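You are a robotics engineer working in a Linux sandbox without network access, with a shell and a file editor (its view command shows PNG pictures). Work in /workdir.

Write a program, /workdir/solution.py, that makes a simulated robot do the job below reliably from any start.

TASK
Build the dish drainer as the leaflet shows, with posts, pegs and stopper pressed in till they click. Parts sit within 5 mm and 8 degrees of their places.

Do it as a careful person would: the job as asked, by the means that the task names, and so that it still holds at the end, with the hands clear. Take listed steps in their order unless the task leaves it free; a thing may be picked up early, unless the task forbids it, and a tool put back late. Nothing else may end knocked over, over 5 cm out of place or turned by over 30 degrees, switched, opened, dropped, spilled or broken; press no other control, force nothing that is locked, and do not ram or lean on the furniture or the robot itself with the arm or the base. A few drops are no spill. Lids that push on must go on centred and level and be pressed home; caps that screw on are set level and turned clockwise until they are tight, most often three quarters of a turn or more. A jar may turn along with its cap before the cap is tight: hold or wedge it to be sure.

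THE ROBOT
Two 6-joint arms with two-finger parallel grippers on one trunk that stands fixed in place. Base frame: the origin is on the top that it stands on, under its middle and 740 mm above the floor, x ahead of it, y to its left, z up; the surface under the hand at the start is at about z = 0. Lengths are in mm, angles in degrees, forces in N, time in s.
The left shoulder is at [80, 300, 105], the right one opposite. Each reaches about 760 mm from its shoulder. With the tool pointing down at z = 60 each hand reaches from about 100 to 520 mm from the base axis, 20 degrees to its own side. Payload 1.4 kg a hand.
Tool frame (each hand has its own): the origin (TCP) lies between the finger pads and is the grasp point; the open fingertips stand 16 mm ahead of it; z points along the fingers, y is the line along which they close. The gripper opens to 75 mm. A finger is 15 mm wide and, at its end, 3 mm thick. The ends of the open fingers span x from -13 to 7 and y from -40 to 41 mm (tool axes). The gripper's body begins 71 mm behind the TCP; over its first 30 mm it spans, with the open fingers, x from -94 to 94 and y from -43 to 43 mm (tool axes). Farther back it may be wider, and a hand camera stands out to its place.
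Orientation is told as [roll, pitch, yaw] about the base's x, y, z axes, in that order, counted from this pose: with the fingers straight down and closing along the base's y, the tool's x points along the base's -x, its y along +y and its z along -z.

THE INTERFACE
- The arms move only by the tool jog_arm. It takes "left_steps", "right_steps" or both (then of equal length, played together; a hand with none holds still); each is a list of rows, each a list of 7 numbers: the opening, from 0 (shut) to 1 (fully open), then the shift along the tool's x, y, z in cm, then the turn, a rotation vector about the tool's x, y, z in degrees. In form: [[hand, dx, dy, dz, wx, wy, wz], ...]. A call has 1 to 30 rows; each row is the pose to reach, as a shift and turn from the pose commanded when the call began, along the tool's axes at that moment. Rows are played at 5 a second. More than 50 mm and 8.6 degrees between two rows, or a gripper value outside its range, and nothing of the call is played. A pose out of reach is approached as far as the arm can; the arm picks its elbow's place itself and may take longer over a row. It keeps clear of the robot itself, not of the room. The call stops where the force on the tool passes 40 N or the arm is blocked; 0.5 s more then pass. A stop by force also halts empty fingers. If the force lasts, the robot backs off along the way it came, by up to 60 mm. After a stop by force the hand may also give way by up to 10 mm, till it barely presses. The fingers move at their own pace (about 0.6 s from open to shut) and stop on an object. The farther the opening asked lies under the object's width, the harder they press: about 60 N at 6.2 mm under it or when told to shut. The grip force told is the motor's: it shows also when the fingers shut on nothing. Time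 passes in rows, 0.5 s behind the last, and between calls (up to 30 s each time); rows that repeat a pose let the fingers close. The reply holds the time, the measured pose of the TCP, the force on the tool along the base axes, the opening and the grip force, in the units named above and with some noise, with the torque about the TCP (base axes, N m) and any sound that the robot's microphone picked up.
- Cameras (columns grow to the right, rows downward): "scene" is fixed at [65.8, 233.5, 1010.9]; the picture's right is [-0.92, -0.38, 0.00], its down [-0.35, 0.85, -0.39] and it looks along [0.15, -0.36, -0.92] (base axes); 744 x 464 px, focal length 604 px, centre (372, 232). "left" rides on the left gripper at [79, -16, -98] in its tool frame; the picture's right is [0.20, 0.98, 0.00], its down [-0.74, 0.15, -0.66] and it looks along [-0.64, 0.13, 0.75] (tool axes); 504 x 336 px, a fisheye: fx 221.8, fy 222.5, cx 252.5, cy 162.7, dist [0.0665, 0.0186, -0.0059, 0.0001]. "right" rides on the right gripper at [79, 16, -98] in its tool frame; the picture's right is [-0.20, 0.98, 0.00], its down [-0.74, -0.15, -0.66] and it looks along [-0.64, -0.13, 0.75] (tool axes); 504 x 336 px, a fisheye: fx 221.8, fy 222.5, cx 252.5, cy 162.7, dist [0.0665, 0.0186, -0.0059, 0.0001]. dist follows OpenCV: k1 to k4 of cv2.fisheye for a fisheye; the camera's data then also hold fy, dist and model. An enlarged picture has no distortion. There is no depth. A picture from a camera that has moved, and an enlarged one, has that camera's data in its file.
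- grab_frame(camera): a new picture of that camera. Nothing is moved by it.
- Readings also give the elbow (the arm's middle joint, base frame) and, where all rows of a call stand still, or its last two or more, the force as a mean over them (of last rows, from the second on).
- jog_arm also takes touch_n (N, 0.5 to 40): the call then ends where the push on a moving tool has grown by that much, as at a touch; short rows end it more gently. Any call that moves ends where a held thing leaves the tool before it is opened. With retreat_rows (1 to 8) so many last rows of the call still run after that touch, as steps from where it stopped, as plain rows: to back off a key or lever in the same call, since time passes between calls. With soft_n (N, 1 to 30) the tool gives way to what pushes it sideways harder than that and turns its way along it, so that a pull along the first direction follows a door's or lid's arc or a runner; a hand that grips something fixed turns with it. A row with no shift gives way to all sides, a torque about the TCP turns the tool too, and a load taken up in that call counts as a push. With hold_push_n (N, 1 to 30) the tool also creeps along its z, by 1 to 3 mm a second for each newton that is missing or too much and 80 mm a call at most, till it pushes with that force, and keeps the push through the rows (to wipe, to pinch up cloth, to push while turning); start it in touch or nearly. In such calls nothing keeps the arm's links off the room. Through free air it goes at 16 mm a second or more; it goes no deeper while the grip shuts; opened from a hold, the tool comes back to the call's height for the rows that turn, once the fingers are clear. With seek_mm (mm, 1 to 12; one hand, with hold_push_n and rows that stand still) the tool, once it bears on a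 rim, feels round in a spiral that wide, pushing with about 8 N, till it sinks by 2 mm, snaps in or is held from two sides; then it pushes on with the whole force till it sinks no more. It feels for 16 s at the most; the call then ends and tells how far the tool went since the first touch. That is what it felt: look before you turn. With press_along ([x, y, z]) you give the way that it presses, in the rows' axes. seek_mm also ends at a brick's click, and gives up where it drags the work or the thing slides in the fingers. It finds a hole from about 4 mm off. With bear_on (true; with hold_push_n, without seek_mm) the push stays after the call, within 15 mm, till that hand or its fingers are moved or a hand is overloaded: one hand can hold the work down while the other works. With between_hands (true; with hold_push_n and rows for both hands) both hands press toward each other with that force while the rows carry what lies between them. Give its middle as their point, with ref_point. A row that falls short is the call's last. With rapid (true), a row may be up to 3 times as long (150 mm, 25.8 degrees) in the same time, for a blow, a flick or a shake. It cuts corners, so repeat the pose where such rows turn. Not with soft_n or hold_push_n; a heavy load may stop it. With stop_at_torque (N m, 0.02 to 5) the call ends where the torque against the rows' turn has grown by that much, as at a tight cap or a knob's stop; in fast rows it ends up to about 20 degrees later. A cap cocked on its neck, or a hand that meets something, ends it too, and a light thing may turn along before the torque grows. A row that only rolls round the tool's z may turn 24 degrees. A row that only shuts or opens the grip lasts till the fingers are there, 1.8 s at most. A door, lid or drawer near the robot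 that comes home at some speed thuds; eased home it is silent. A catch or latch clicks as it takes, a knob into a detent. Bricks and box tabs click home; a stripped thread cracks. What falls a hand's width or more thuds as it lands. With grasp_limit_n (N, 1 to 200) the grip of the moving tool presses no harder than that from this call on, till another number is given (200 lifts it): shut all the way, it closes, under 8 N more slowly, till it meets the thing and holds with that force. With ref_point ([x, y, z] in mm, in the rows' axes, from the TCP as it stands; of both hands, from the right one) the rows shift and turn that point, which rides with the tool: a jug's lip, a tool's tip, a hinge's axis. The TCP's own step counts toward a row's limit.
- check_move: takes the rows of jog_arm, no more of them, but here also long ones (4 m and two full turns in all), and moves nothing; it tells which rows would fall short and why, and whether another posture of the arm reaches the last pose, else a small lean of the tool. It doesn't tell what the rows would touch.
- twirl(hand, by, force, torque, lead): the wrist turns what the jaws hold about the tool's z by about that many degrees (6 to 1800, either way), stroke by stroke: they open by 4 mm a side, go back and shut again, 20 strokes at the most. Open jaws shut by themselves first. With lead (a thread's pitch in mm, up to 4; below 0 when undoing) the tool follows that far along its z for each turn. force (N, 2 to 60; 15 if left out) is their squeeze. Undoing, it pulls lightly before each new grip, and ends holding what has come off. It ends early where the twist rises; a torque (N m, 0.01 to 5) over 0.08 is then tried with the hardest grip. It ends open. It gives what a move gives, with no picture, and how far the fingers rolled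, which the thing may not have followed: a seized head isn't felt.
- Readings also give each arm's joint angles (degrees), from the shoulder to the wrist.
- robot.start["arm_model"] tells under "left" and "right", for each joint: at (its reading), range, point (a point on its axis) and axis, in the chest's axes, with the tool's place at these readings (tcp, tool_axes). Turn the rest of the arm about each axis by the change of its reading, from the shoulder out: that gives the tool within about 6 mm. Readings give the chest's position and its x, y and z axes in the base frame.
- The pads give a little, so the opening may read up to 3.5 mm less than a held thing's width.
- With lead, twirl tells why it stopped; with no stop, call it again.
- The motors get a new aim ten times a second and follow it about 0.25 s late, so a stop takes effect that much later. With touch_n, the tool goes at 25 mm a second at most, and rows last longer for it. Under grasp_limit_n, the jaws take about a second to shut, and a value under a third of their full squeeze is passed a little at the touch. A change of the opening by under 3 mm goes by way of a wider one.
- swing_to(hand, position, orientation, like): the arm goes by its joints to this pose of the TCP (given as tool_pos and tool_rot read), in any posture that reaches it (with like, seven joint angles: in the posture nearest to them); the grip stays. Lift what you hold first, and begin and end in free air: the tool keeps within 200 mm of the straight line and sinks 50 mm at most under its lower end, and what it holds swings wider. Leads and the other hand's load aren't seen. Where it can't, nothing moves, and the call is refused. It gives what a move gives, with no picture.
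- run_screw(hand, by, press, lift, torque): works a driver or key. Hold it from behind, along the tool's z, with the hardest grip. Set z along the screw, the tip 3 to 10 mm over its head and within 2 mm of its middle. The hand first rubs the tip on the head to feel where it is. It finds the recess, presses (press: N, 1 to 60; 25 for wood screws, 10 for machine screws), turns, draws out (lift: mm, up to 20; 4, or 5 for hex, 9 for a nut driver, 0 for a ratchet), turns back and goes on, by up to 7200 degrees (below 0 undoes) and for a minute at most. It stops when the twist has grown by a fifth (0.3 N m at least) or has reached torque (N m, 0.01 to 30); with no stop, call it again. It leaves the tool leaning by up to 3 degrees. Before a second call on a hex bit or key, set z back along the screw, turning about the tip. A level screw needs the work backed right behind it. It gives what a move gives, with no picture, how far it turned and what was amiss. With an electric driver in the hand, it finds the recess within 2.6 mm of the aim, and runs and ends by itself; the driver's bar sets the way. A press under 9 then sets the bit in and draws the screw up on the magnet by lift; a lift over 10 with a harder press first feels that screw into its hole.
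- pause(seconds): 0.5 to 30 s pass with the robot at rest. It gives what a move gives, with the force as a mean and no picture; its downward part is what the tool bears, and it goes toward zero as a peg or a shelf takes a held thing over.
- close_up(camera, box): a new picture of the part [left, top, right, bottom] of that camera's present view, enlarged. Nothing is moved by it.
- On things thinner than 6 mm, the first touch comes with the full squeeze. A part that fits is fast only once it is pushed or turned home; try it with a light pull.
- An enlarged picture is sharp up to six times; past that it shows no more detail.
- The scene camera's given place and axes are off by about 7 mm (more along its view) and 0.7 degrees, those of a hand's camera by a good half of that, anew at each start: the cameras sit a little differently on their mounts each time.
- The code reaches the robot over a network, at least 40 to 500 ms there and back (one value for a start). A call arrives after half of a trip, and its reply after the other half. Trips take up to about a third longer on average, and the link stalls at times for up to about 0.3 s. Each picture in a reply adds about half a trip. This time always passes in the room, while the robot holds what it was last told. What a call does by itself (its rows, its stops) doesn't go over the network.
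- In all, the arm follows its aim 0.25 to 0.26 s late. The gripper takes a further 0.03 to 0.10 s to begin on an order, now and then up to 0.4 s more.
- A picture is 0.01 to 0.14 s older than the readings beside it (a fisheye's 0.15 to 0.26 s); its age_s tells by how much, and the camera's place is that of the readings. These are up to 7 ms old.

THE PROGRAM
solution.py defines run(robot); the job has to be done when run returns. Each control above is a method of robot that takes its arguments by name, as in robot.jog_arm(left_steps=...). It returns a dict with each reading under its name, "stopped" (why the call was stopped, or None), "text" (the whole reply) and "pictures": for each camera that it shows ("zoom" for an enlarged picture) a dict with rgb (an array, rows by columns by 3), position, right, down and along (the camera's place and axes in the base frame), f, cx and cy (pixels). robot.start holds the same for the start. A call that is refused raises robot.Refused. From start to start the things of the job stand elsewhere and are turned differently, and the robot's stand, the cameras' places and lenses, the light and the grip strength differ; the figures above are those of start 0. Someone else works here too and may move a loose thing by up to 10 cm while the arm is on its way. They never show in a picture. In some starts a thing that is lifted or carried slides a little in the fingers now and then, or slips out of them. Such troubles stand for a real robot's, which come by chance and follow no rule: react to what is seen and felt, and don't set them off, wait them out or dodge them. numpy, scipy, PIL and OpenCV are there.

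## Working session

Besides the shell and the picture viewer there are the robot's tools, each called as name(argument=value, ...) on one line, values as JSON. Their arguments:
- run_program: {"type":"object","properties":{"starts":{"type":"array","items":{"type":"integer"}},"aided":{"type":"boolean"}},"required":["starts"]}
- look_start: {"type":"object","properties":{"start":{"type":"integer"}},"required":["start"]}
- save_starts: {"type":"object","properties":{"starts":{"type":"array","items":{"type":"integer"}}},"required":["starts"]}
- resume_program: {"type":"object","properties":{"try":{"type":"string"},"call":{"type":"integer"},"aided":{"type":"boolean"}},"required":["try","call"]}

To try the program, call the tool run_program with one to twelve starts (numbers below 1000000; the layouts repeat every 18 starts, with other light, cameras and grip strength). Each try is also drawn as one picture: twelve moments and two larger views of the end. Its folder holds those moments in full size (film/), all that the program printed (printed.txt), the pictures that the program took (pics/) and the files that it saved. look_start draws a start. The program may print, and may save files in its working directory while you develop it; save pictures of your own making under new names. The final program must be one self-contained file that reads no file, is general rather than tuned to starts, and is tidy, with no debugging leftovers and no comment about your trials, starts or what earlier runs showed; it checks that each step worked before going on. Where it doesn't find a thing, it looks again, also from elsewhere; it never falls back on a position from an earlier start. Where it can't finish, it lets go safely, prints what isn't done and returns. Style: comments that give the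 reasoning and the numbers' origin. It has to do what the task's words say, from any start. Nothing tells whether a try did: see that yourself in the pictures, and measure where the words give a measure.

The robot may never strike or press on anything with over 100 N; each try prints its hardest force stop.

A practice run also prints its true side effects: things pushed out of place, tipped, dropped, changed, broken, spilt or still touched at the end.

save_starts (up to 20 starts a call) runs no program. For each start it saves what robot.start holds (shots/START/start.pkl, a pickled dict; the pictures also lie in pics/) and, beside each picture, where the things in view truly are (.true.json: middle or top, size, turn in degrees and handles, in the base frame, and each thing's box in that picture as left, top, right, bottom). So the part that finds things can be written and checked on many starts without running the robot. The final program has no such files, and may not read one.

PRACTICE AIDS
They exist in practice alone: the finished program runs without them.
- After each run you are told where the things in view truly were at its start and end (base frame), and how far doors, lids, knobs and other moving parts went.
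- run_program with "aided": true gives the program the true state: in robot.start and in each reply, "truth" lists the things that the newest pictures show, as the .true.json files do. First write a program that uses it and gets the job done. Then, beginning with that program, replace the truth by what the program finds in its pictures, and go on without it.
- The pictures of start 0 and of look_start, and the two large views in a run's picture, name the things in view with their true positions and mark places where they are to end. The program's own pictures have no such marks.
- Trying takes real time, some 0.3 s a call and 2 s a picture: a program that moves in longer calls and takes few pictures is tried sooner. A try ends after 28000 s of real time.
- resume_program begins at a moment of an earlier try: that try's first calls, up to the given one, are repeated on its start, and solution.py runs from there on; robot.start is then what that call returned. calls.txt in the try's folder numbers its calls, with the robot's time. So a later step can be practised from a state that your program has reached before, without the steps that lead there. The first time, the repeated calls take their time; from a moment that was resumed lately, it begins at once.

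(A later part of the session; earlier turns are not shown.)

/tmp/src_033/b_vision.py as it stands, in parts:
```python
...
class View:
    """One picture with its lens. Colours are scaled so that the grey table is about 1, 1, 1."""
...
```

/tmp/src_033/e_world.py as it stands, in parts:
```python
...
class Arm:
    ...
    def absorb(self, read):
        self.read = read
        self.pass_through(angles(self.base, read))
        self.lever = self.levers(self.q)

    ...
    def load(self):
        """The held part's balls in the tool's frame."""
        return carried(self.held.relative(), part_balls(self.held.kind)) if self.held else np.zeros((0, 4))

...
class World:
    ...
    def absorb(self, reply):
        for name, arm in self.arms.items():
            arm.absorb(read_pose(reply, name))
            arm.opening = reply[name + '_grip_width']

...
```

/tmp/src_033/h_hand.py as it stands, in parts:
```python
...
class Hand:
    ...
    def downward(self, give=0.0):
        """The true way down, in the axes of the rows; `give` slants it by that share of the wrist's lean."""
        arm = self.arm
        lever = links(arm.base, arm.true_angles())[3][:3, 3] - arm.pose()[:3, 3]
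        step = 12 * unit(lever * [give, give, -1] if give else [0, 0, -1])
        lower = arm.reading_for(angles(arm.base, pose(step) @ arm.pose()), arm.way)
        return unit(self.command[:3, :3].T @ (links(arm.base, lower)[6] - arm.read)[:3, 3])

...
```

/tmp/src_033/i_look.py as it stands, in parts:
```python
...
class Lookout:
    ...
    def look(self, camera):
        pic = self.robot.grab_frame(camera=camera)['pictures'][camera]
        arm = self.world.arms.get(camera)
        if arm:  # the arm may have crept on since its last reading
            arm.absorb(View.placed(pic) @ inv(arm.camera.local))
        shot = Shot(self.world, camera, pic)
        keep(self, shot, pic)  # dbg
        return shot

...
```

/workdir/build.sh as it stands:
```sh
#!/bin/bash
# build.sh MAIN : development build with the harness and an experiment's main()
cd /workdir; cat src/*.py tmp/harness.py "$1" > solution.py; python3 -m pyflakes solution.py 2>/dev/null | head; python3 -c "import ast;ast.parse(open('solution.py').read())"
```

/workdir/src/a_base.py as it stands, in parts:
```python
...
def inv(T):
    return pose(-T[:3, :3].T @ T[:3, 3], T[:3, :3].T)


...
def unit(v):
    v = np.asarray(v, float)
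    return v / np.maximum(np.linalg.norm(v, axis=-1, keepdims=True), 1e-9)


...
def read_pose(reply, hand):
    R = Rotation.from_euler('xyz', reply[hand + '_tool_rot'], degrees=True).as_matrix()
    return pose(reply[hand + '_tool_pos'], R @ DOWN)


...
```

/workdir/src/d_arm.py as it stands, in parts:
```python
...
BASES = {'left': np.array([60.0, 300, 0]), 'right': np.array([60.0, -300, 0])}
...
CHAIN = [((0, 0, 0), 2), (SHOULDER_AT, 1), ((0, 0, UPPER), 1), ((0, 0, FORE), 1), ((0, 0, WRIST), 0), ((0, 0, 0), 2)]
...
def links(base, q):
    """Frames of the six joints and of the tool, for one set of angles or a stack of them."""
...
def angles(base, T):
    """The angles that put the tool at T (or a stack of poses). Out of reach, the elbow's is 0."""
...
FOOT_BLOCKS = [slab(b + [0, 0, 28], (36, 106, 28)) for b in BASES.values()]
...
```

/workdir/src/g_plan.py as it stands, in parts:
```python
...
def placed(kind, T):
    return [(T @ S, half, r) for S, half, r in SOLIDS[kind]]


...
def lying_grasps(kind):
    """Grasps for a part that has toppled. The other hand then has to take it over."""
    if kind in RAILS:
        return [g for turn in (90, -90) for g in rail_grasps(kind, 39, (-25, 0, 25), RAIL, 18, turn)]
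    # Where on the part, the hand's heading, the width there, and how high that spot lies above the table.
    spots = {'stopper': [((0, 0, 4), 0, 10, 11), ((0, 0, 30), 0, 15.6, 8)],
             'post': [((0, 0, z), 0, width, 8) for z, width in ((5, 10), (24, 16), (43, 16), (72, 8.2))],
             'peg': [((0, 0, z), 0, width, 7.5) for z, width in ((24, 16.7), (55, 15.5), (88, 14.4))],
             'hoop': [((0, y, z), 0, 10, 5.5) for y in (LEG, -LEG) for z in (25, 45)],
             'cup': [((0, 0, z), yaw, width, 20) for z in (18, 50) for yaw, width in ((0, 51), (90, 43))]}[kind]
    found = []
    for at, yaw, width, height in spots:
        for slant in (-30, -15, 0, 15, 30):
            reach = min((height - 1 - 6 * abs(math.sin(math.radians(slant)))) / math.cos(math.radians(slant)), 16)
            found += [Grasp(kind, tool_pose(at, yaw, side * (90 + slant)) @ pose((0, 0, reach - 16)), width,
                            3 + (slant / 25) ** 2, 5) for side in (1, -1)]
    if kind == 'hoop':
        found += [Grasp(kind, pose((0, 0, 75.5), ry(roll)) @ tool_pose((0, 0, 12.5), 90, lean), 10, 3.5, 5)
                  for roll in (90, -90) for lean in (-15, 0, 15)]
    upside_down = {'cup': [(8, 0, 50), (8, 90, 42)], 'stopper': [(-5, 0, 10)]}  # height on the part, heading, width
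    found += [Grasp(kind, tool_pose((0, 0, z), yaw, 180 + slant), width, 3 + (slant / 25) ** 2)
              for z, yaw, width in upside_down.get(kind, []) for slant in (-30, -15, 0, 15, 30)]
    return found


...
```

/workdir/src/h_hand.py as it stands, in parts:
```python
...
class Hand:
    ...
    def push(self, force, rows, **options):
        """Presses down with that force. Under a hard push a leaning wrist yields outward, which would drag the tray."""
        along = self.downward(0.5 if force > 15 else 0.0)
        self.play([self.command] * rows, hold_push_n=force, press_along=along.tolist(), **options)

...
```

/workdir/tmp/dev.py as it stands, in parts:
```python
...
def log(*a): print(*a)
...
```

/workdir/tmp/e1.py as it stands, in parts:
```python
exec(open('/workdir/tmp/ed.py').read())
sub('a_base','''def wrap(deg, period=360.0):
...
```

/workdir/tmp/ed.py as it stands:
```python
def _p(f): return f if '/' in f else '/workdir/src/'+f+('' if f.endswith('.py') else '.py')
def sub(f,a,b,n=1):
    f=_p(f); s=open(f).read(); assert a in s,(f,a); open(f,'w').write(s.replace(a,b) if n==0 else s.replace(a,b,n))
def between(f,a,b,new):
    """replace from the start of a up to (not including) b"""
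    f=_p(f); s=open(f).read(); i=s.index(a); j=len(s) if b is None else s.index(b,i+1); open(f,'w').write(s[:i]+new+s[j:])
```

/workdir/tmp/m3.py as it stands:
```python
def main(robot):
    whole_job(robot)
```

```bash
cd /workdir && export OMP_NUM_THREADS=1 OPENBLAS_NUM_THREADS=1 && cp -r src /tmp/src_035 && python3 - <<'E'
exec(open('tmp/ed.py').read())
sub('i_look','''        arm = self.world.arms.get(camera)
        if arm:  # the arm may have crept on since its last reading
            arm.absorb(View.placed(pic) @ inv(arm.camera.local))
''','')
sub('g_plan',"'stopper': [((0, 0, 4), 0, 10, 11)","'stopper': [((0, 0, 2.5), 0, 10, 11)")
E
grep -n "PLUG_PIECE =" src/*.py; grep -n "absorb" src/*.py; sed -n 55,64p src/i_look.py; python3 tmp/w9.py '03[245]_*' | tail -20
```

```text
src/c_parts.py:110:PLUG_PIECE = turned((3.8, 0), (5, 1.9), (5, PLUG))
src/e_world.py:170:    def absorb(self, read):
src/e_world.py:326:    def absorb(self, reply):
src/e_world.py:328:            arm.absorb(read_pose(reply, name))
src/h_hand.py:32:        self.world.absorb(self.reply)
        self.go(hand, angles(arm.base, goal()))

    def look(self, camera):
        pic = self.robot.grab_frame(camera=camera)['pictures'][camera]
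        shot = Shot(self.world, camera, pic)
        keep(self, shot, pic)  # dbg
        return shot

    def zoom(self, shot, point, size):
        """A close-up of a picture just taken, which shows `size` mm round that point."""
     80 320 [[0.7, -0.6, 10.9], [0.2, -0.1, 10.8]] [ 1.9  0.4 12.6]
     88 290 [[0.2, -0.4, 10.6], [-0.0, -0.3, 11.0]] [-3.8  1.4  5.9]
     89 309 [[-0.9, -1.3, 11.0], [-1.0, -1.2, 11.5]] [ 0.2 -0.8  8.1]
     89 327 [[-0.0, -1.3, 11.6], [-0.7, -0.7, 11.4]] [-2.8 -0.3  3.9]
     89 344 [[-0.9, -1.2, 11.8], [-1.0, -1.1, 11.9]] [-3.3 -0.1  3.7]
     89 360 [[-0.0, -0.9, 11.5], [-0.5, -0.6, 11.6]] [ 2.7 -0.5 10.5]
     90 317 [[0.0, -2.3, 11.1], [-0.2, -2.1, 11.1]] [-0.7 -0.4  6.7]
     92 303 [[-1.9, 1.7, 11.0], [-3.1, 2.7, 10.7]] [ 3.1 -1.1  8.2]
long rail 80 8
     47 375 [[-1.4, -3.3, 25.8], [-1.4, -3.3, 29.7]] [ 0.1 -0.4  1. ]
     47 394 [[1.3, -2.7, 24.9], [1.4, -0.5, 20.2]] [0.4 0.  1.9]
     47 417 [[-1.5, -2.8, 26.5], [-1.5, -3.2, 28.6]] [ 1.2 -2.9  9.9]
     55 389 [[0.7, 3.0, 28.7], [0.7, 3.1, 28.2]] [ 3.1  0.1 12.5]
     55 407 [[1.4, 1.7, 29.9], [1.4, -0.5, 28.2]] [3.1 0.1 2.2]
     61 407 [[-0.4, -0.9, 18.6], [-0.4, 1.0, 23.8]] [-0.2  5.2  6.1]
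     73 427 [[-2.6, -2.1, 12.7], [-2.1, 2.3, 29.8]] [4.6 2.3 4.9]
     73 449 [[-1.2, 0.0, 17.3], [-1.0, 2.0, 29.3]] [2.7 0.8 4.9]
short rail 74 2
     44 514 [[1.0, -1.8, 14.5], [1.0, -1.3, 13.6]] [-0.5 -0.1  1. ]
     88 405 [[-2.7, -0.5, 17.0], [-2.7, -0.2, 17.5]] [-5.6  0.7 -2.4]
```

```bash
cd /workdir && grep -n "MARK done 12\|MARK done 13" runs/035_start92/log.txt; awk '/MARK done 12/{f=1} /MARK done 13/{exit} f' runs/035_start92/log.txt | grep -v " lag \| route \|review\| text \| near " | cut -c1-150 | grep -v "see .* \(holder\|rack\|rail\)" | head -50
```

```text
522:[280 881] MARK done 12 peg
599:[317 1027] MARK done 13 cup
[280 881] MARK done 12 peg
[281 883] PLAN cup right 2.1 [21.5 -0.  79. ] [ 0.    0.41 -0.91] [ 155.44 -476.02    0.04] [ 0. -0.  1.] 18 
[284 895]   see right cup 0.62 56 [-1.11 -0.04  0.21  0.03  0.05 -0.48] [ 261.17 -507.01    0.01] True
[284 895]   see right cup 0.87 105 [-0.45 -2.68  0.49  0.11  0.02  3.6 ] [ 156.99 -478.63    0.14] True
[284 895]  pre [-4.97 -4.06  2.05 -0.63  0.09 -2.99]
[286 899]   see right tray 0.73 135 [-3.74  4.06  1.03  0.1  -0.11  2.04] [ 434.86 -208.91   -0.43] True
[286 899]   see right cup 0.7 62 [-0.25 -0.29  0.24  0.02  0.03  0.21] [ 261.17 -507.4     0.  ] True
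[286 899]   see right cup 0.82 100 [ 0.19 -0.15  0.27  0.04  0.04  0.32] [ 157.3  -478.83    0.23] True
[286 899]  pre [-2.1  -0.09  0.99 -0.57 -0.18 -0.67]
[287 902]  at [ 0.27 -1.28 -0.8   0.26  0.12  0.14] [-0.3 -0.8  1.7]
[288 903]  shut 2.0 [ 0.4  -1.4  -0.95  0.04 -0.08  0.03] [-1.7  1.6  0.5]
[289 904]  put cost [0.01]
[292 915]   see right tray 0.78 143 [ 0.86  4.18 -0.43 -0.04  0.02 -0.16] [ 439.66 -209.88   -0.49] True
[292 915]   see right cup 0.78 103 [ 2.55 -1.49  1.97 -0.52 -1.86  0.06] [ 472.14 -316.06   33.29] True
[292 916]  tips [[3.2, -5.5, 29.6], [3.3, -5.6, 28.5]] 0.59
[293 919]  aim  [[-0.5, -1.3, 14.3], [-0.4, -1.4, 14.3]]
[294 921]   see right tray 0.83 157 [-1.69  0.05 -0.18 -0.11 -0.03  0.24] [ 439.97 -209.18   -0.53] True
[294 921]  tips [[1.4, -1.8, 14.5], [1.3, -1.7, 14.4]] 0.58
[295 923]  aim  [[0.9, -0.7, 15.3], [1.0, -0.8, 15.4]]
[296 925]   see right tray 0.84 167 [-0.31 -0.03 -0.16 -0.09 -0.03  0.05] [ 440.1  -209.08   -0.55] True
[296 926]  tips [[1.2, -0.8, 15.0], [1.3, -0.9, 15.2]] 0.57
[297 928]  aim  [[-1.9, 0.7, 15.9], [-1.7, 0.5, 16.0]]
[298 930]   see right tray 0.85 171 [-0.11 -0.02 -0.11 -0.07 -0.03 -0.02] [ 440.18 -209.02   -0.56] True
[298 931]  tips [[-1.7, 0.9, 16.1], [-1.6, 0.8, 16.2]] 0.56
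[299 933]  aim  [[-1.9, -1.6, 15.1], [-1.8, -1.7, 15.2]]
[300 934]   see right tray 0.82 161 [-0.11 -0.05 -0.07 -0.04 -0.01  0.  ] [ 440.21 -208.98   -0.56] True
[300 935]  tips [[-1.8, -1.8, 15.2], [-1.7, -1.8, 15.4]] 0.56
[301 939]  sunk [[-1.3, -0.2, 11.1], [-1.3, -0.3, 11.1]] [ 2.5 -1.7  9.8]
[302 944]  pushed [[-2.0, 0.3, 11.6], [-2.0, 0.3, 11.6]] [-5.1  0.1  1.6] False
[303 987]  sought [[-1.9, 1.7, 11.0], [-3.1, 2.7, 10.7]] [ 3.1 -1.1  8.2] False
[303 987]  in [[-1.9, 1.7, 11.0], [-3.1, 2.7, 10.7]] [ 3.1 -1.1  8.2] False
[306 994]   see right tray 0.82 134 [-1.09  0.2   0.16  0.02 -0.01  0.07] [ 440.29 -207.99   -0.55] True
[306 994]   see right cup 0.73 97 [ 0.19 -1.06  0.11 -0.88 -0.25 -0.09] [ 480.58 -308.17   36.17] True
[306 995]  tips [[-1.7, 1.6, 31.8], [-3.0, 2.7, 32.1]] 0.61
[308 1005]   see left tray 0.79 477 [ 1.04  1.46  2.01  0.18 -0.12 -0.03] [ 440.59 -208.33   -0.5 ] True
[308 1005]   see left cup 0.83 30 [ 0.02  0.04 -0.06  0.01 -0.01 -0.04] [ 261.07 -507.3    -0.02] True
[309 1007]   see left tray 0.93 453 [ 0.43  0.59 -0.62 -0.1   0.22  0.04] [ 440.87 -208.89   -0.47] True
[309 1008]   see left cup 0.97 273 [0.13 0.49 0.03 0.14 0.16 0.22] [ 481.49 -308.86   36.77] True
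[309 1008]  aside [[-2.1, 1.9, 32.6], [-3.3, 3.0, 32.8]] 0.43 True
[310 1011]  aim  [[-0.3, 0.1, 16.8], [-0.2, -0.0, 16.8]]
[311 1012]   see right tray 0.84 163 [ 0.46 -0.26 -0.2  -0.05 -0.06 -0.03] [ 440.93 -209.01   -0.5 ] True
[311 1013]  tips [[-0.6, 0.3, 16.7], [-0.5, 0.2, 16.7]] 0.46
[312 1017]  sunk [[-0.5, 1.2, 9.2], [-0.4, 1.1, 9.2]] [-0.5 -1.1  1.2]
[313 1021]  pushed [[-0.5, 1.0, 0.9], [-0.4, 0.9, 0.8]] [-2.  -0.3  3.7] True
[313 1021]  in [[-0.5, 1.0, 0.9], [-0.4, 0.9, 0.8]] [-2.  -0.3  3.7] True
[317 1027]   see right tray 0.82 148 [ 0.74 -0.2   0.07  0.02 -0.03 -0.22] [ 440.69 -209.65   -0.49] True
[317 1027]   see right cup 0.78 109 [-0.72  1.02  0.35 -0.08 -0.26  0.39] [ 479.17 -311.67    4.31] True
```

View /workdir/runs/035_start92/film.png

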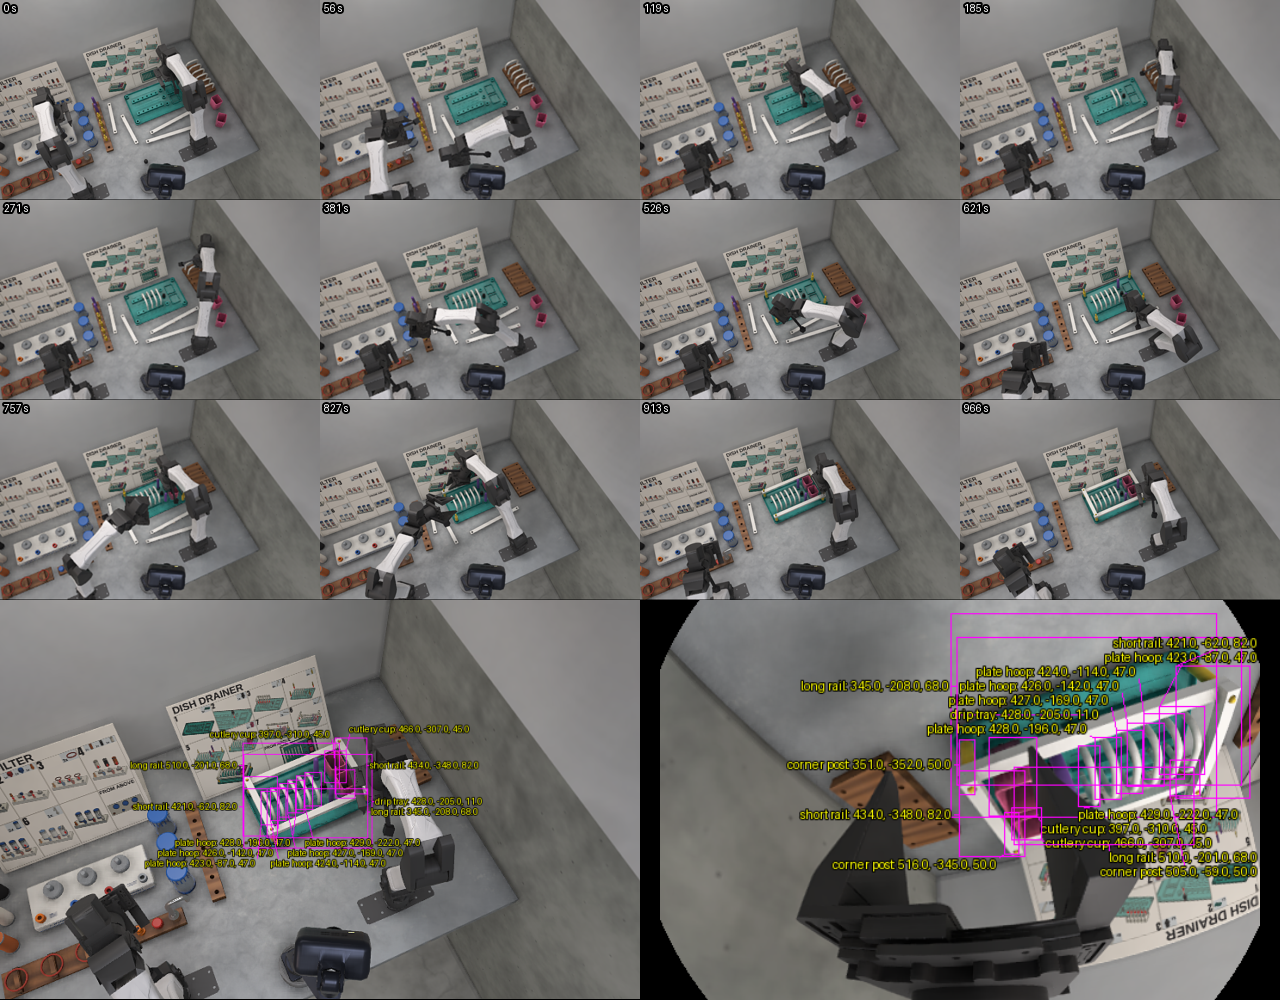

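```bash
cd /workdir && awk '/MARK done 10/{f=1} /MARK done 12/{exit} f' runs/035_start92/log.txt | grep -v " lag \| route \|review\| near " | cut -c1-170 | grep -v "see .* \(holder\|rack\|rail\|cup\)" | head -50
```

```text
[237 740] MARK done 10 post
[238 744] PLAN peg right 3.1 [ 0.  0. 68.] [ 0.67  0.   -0.74] [489.59 108.9    6.72] [ 0. -0.  1.] 18 
[241 752]   see right peg 0.95 63 [ 0.16  0.12 -0.18 -0.07  0.07 -0.01] [490.66 109.88   6.58] True
[241 752]  pre [ 0.17  1.23  1.   -0.73  0.24 -0.07]
[242 756]  at [-0.88  0.13 -0.34 -0.03 -0.15 -0.08] [-3.4 -2.2 -0.2]
[243 758]  shut 13.3 [-0.41  0.33 -0.34  0.03 -0.05  0.01] [1.8 1.3 2.7]
[244 760]  put cost [0.04]
[247 771]   see right tray 0.76 266 [ 0.18  1.07 -0.26 -0.29  0.05 -0.13] [ 424.91 -214.33   -0.55] True
[247 771]   WIDER peg 0.7 37
[247 771]   see right peg 0.85 46 [ 1.74 -0.56 -1.3  -0.37  2.09  0.  ] [ 474.49 -267.65   32.96] True
[247 772]  tips [[1.0, -2.4, 26.9]] 1.81
[250 785]   see left tray 0.78 665 [-0.16 -0.34  0.64  0.06 -0.16  0.15] [ 424.66 -213.96   -0.57] True
[251 788]   see left tray 0.9 457 [ 0.29 -0.27 -0.28 -0.35  0.08 -0.06] [ 424.52 -213.65   -0.58] True
[251 788]   see left peg 0.93 69 [-1.38  0.05  1.03 -0.41 -2.6  -0.02] [ 472.79 -267.37   33.44] True
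[251 789]  aside [[-0.4, -2.4, 27.6]] 0.46 True
[252 793]  aim  [[-1.8, 0.6, 19.3]]
[253 794]   see right tray 0.76 291 [-1.07 -0.41 -0.17 -0.15  0.01  0.16] [ 424.58 -213.49   -0.59] True
[253 795]  tips [[-1.4, -0.5, 19.4]] 0.48
[254 798]  aim  [[0.7, 1.1, 17.5]]
[255 800]   see right tray 0.78 303 [-0.1   0.04  0.26 -0.02 -0.03 -0.01] [ 424.59 -213.45   -0.58] True
[255 801]  tips [[0.5, 0.9, 17.6]] 0.49
[256 806]   text {'touch_n': 12} | 
[256 806]  sunk [[0.4, -0.2, 10.9]] [-0.8 -0.1  2.2]
[257 811]   text {'hold_push_n': 5, 'press_along': [0.6220730618771598, -0.0635602808691817, 0.7803750357248789]} | 
[257 811]  pushed [[0.3, 0.2, 4.6]] [-2.5 -0.2  7.2] False
[258 815]   text {'hold_push_n': 20, 'press_along': [0.8155621128136571, -0.046269970137058566, 0.5768167213304755]} | heard: snap
[258 815]  in [[11.4, -1.7, -2.3]] [-5.5 -0.8 16.8] True
[261 819] MARK done 11 peg
[262 822] PLAN peg right 4.5 [ 0.  0. 50.] [ 0.77  0.   -0.64] [534.58 107.59   6.39] [ 0.01 -0.    1.  ] 18 
[266 835]   see right peg 0.97 72 [ 0.08  0.09 -0.22 -0.1   0.1  -0.  ] [536.86 107.78   6.23] True
[266 835]  pre [ 1.91 -1.25  0.59 -0.31  0.37  0.1 ]
[267 838]  at [ 0.45 -0.83  1.07  0.13  0.13  0.1 ] [-5.1 -4.8 -1.1]
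[268 839]  shut 14.5 [ 0.4  -0.57  1.1   0.18  0.14  0.05] [-1.5 -1.7  1.7]
[269 841]  put cost [0.04]
[272 856]   see right tray 0.77 394 [-0.78  6.95 -0.03  0.18  0.01  0.37] [ 431.21 -212.56   -0.64] True
[272 856]   see right peg 0.97 35 [ 0.1   0.62  0.26  0.87 -0.09 -0.  ] [ 374.28 -265.08   33.52] True
[272 857]  tips [[-9.4, -1.3, 26.7]] 1.1
[273 863]  aim  [[1.9, 0.7, 16.7]]
[274 865]   see right tray 0.81 453 [-0.15  0.47  0.1   0.07 -0.02  0.01] [ 431.43 -212.47   -0.67] True
[274 865]  tips [[1.1, 0.4, 17.0]] 1.09
[275 869]   text {'touch_n': 12} | 
[275 869]  sunk [[0.5, 0.1, 11.5]] [1.3 0.3 1.2]
[276 873]   text {'hold_push_n': 5, 'press_along': [0.7338660316598434, -0.019187750428711226, 0.6790231791399461]} | 
[276 873]  pushed [[0.9, 0.4, 4.6]] [-3.4  0.1  7.7] False
[277 877]   text {'hold_push_n': 20, 'press_along': [0.9335948848106087, -0.04123328043371475, 0.35595000722031267]} | heard: snap
[277 877]  in [[10.9, 2.2, -2.5]] [-5.7 -0.9 15.4] True
```

```bash
cd /workdir && export OMP_NUM_THREADS=1 OPENBLAS_NUM_THREADS=1 && cat > tmp/y1.py <<'E'
exec(open('/workdir/tmp/pre.py').read())
np.set_printoptions(precision=1,suppress=True,linewidth=200)
rows=[]; lagrows=[]
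for d in sorted(glob.glob('/workdir/runs/03[245]_*')):
    rec=pickle.load(open(d+'/rec.pkl','rb')); last=None
    for n,k,a,r,t in rec:
        if k=='jog_arm' and a.get('hold_push_n',0)>=20:
            h='left' if 'left_steps' in a else 'right'; A,B=read_pose(last,h),read_pose(r,h); b=BASES[h]
            out=unit((A[:3,3]-b)*[1,1,0]); qa,qb=angles(b,A),angles(b,B); lev=links(b,qa)[3][:3,3]-A[:3,3]
            al=A[:3,:3]@np.array(a['press_along']); F=np.array(r[h+'_ft_force'])
            rows.append((math.degrees(math.atan2(-lev@out,lev[2])),math.degrees(math.atan2(-al@out,-al[2])),(B-A)[:3,3]@out,(B-A)[2,3],F@out,F[2],np.hypot(*(A[:3,3]-b)[:2]),*np.degrees(qb-qa)))
        if 'right_tool_pos' in r: last=r
R=np.array(rows); print(len(R)); print('lever slant drift dz Fout Fz radius dq')
for lo in range(-30,60,6):
    s=(R[:,0]>=lo)&(R[:,0]<lo+6)
    if s.any(): print(lo,s.sum(),R[s].mean(0),'drift sd %.1f'%R[s,2].std())
E
python3 tmp/y1.py
```

```text
74
lever slant drift dz Fout Fz radius dq
0 1 [  0.7  -1.   -0.3  -2.5  -0.1  22.7 293.6  -0.   -0.1   0.7  -0.8   0.1   0.1] drift sd 0.0
6 25 [  9.1   4.5  -1.1  -7.8  -3.6  22.3 350.    0.   -0.3   2.3  -2.4   0.    0. ] drift sd 0.3
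12 20 [ 16.    8.4  -1.3  -9.   -5.6  22.1 368.4  -0.   -0.7   3.3  -3.3   0.1   0. ] drift sd 0.4
18 6 [ 20.7  10.   -1.6  -8.9  -6.7  22.5 397.5  -0.   -0.9   3.7  -3.6  -0.    0. ] drift sd 0.2
24 13 [ 26.8  14.4   0.9  -8.8  -6.6  19.2 462.6  -0.   -1.6   5.7  -6.3  -0.1   0.1] drift sd 3.6
30 4 [ 31.6  18.4   3.4  -8.6  -5.   16.  472.2  -0.   -1.4   6.5  -8.6  -0.    0.1] drift sd 3.1
36 3 [ 38.   22.8   6.   -8.1  -6.2  15.2 356.3   0.1   0.4   5.2 -10.3   0.2  -0. ] drift sd 0.9
42 2 [ 42.3  22.1   4.4  -6.6  -5.4  14.7 434.5  -0.1  -0.    5.2  -9.7  -0.1   0.1] drift sd 0.5
```

```bash
cd /workdir && export OMP_NUM_THREADS=1 OPENBLAS_NUM_THREADS=1 && cat > tmp/y2.py <<'E'
exec(open('/workdir/tmp/pre.py').read())
np.set_printoptions(precision=1,suppress=True,linewidth=200)
S=[]
for d in sorted(glob.glob('/workdir/runs/03[245]_*')):
    rec=pickle.load(open(d+'/rec.pkl','rb')); last=None
    for n,k,a,r,t in rec:
        if k=='jog_arm' and a.get('hold_push_n',0)>=20:
            h='left' if 'left_steps' in a else 'right'; A,B=read_pose(last,h),read_pose(r,h); b=BASES[h]
            fr=links(b,angles(b,B)); J=np.array([np.cross(F[:3,ax],B[:3,3]-F[:3,3]) for F,(_,ax) in zip(fr,CHAIN)])
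            out=unit((A[:3,3]-b)*[1,1,0]); lev=fr[3][:3,3]-B[:3,3]
            S.append((J,A[:3,:3]@np.array(a['press_along']),(B-A)[:3,3],np.array(r[h+'_ft_force']),np.array(last[h+'_ft_force']),out,math.degrees(math.atan2(-lev@out,lev[2]))))
        if 'right_tool_pos' in r: last=r
def res(c,use0):
    e=[]
    for J,al,D,F,F0,out,lv in S:
        C=J.T@np.diag([c[0],c[0],c[0],c[1],c[1],c[1]])@J/1000
        v=D-C@(F-use0*F0); e.append(math.degrees(math.atan2(-v@out,-v[2])-math.atan2(-al@out,-al[2])))
    return np.array(e)
from scipy.optimize import least_squares
for use0 in (0,1):
    f=least_squares(lambda p:res(np.exp(p),use0),np.log([1/80,1/20]),loss='soft_l1'); c=np.exp(f.x); print('use0',use0,'stiffness Nm/rad',1/c,'rms deg',res(c,use0).std())
    R=[]
    for J,al,D,F,F0,out,lv in S:
        v=-(J.T@np.diag([c[0],c[0],c[0],c[1],c[1],c[1]])@J)[:,2]
        R.append((lv,math.degrees(math.atan2(-al@out,-al[2])),math.degrees(math.atan2(-v@out,-v[2]))))
    R=np.array(R)
    for lo in range(0,48,6):
        s=(R[:,0]>=lo)&(R[:,0]<lo+6)
        if s.any(): print('  ',s.sum(),R[s].mean(0),R[s,2].std().round(1))
E
python3 tmp/y2.py
```

```text
use0 0 stiffness Nm/rad [2362.2  109.2] rms deg 15.778259928375686
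   1 [ 0.9 -1.  40.1] 0.0
   21 [ 9.   4.6 53.5] 3.9
   19 [15.4  7.3 52.8] 5.9
   10 [19.5  9.2 53.6] 4.7
   8 [26.9 12.4 46.7] 6.7
   9 [31.9 16.9 42.5] 4.3
   3 [40.9 23.1 44.5] 0.3
   3 [46.6 22.1 36.9] 0.3
use0 1 stiffness Nm/rad [95.6 19.9] rms deg 11.079876928804753
   1 [ 0.9 -1.  36. ] 0.0
   21 [ 9.   4.6 36.2] 4.5
   19 [15.4  7.3 35.3] 7.3
   10 [19.5  9.2 37. ] 6.1
   8 [26.9 12.4 31. ] 9.7
   9 [31.9 16.9 27.4] 6.4
   3 [40.9 23.1 38. ] 0.3
   3 [46.6 22.1 28.4] 0.2
```

```bash
cd /workdir && python3 - <<'E'
exec(open('tmp/ed.py').read())
sub('h_hand','self.downward(0.5 if force > 15 else 0.0)','self.downward(1.0 if force > 15 else 0.0)')
E
./build.sh tmp/m3.py; python3 -c "print([(s,s%18) for s in (95,98,99,126,127,128,134,136,138,140,143,129)])"
```

```text
[(95, 5), (98, 8), (99, 9), (126, 0), (127, 1), (128, 2), (134, 8), (136, 10), (138, 12), (140, 14), (143, 17), (129, 3)]
```

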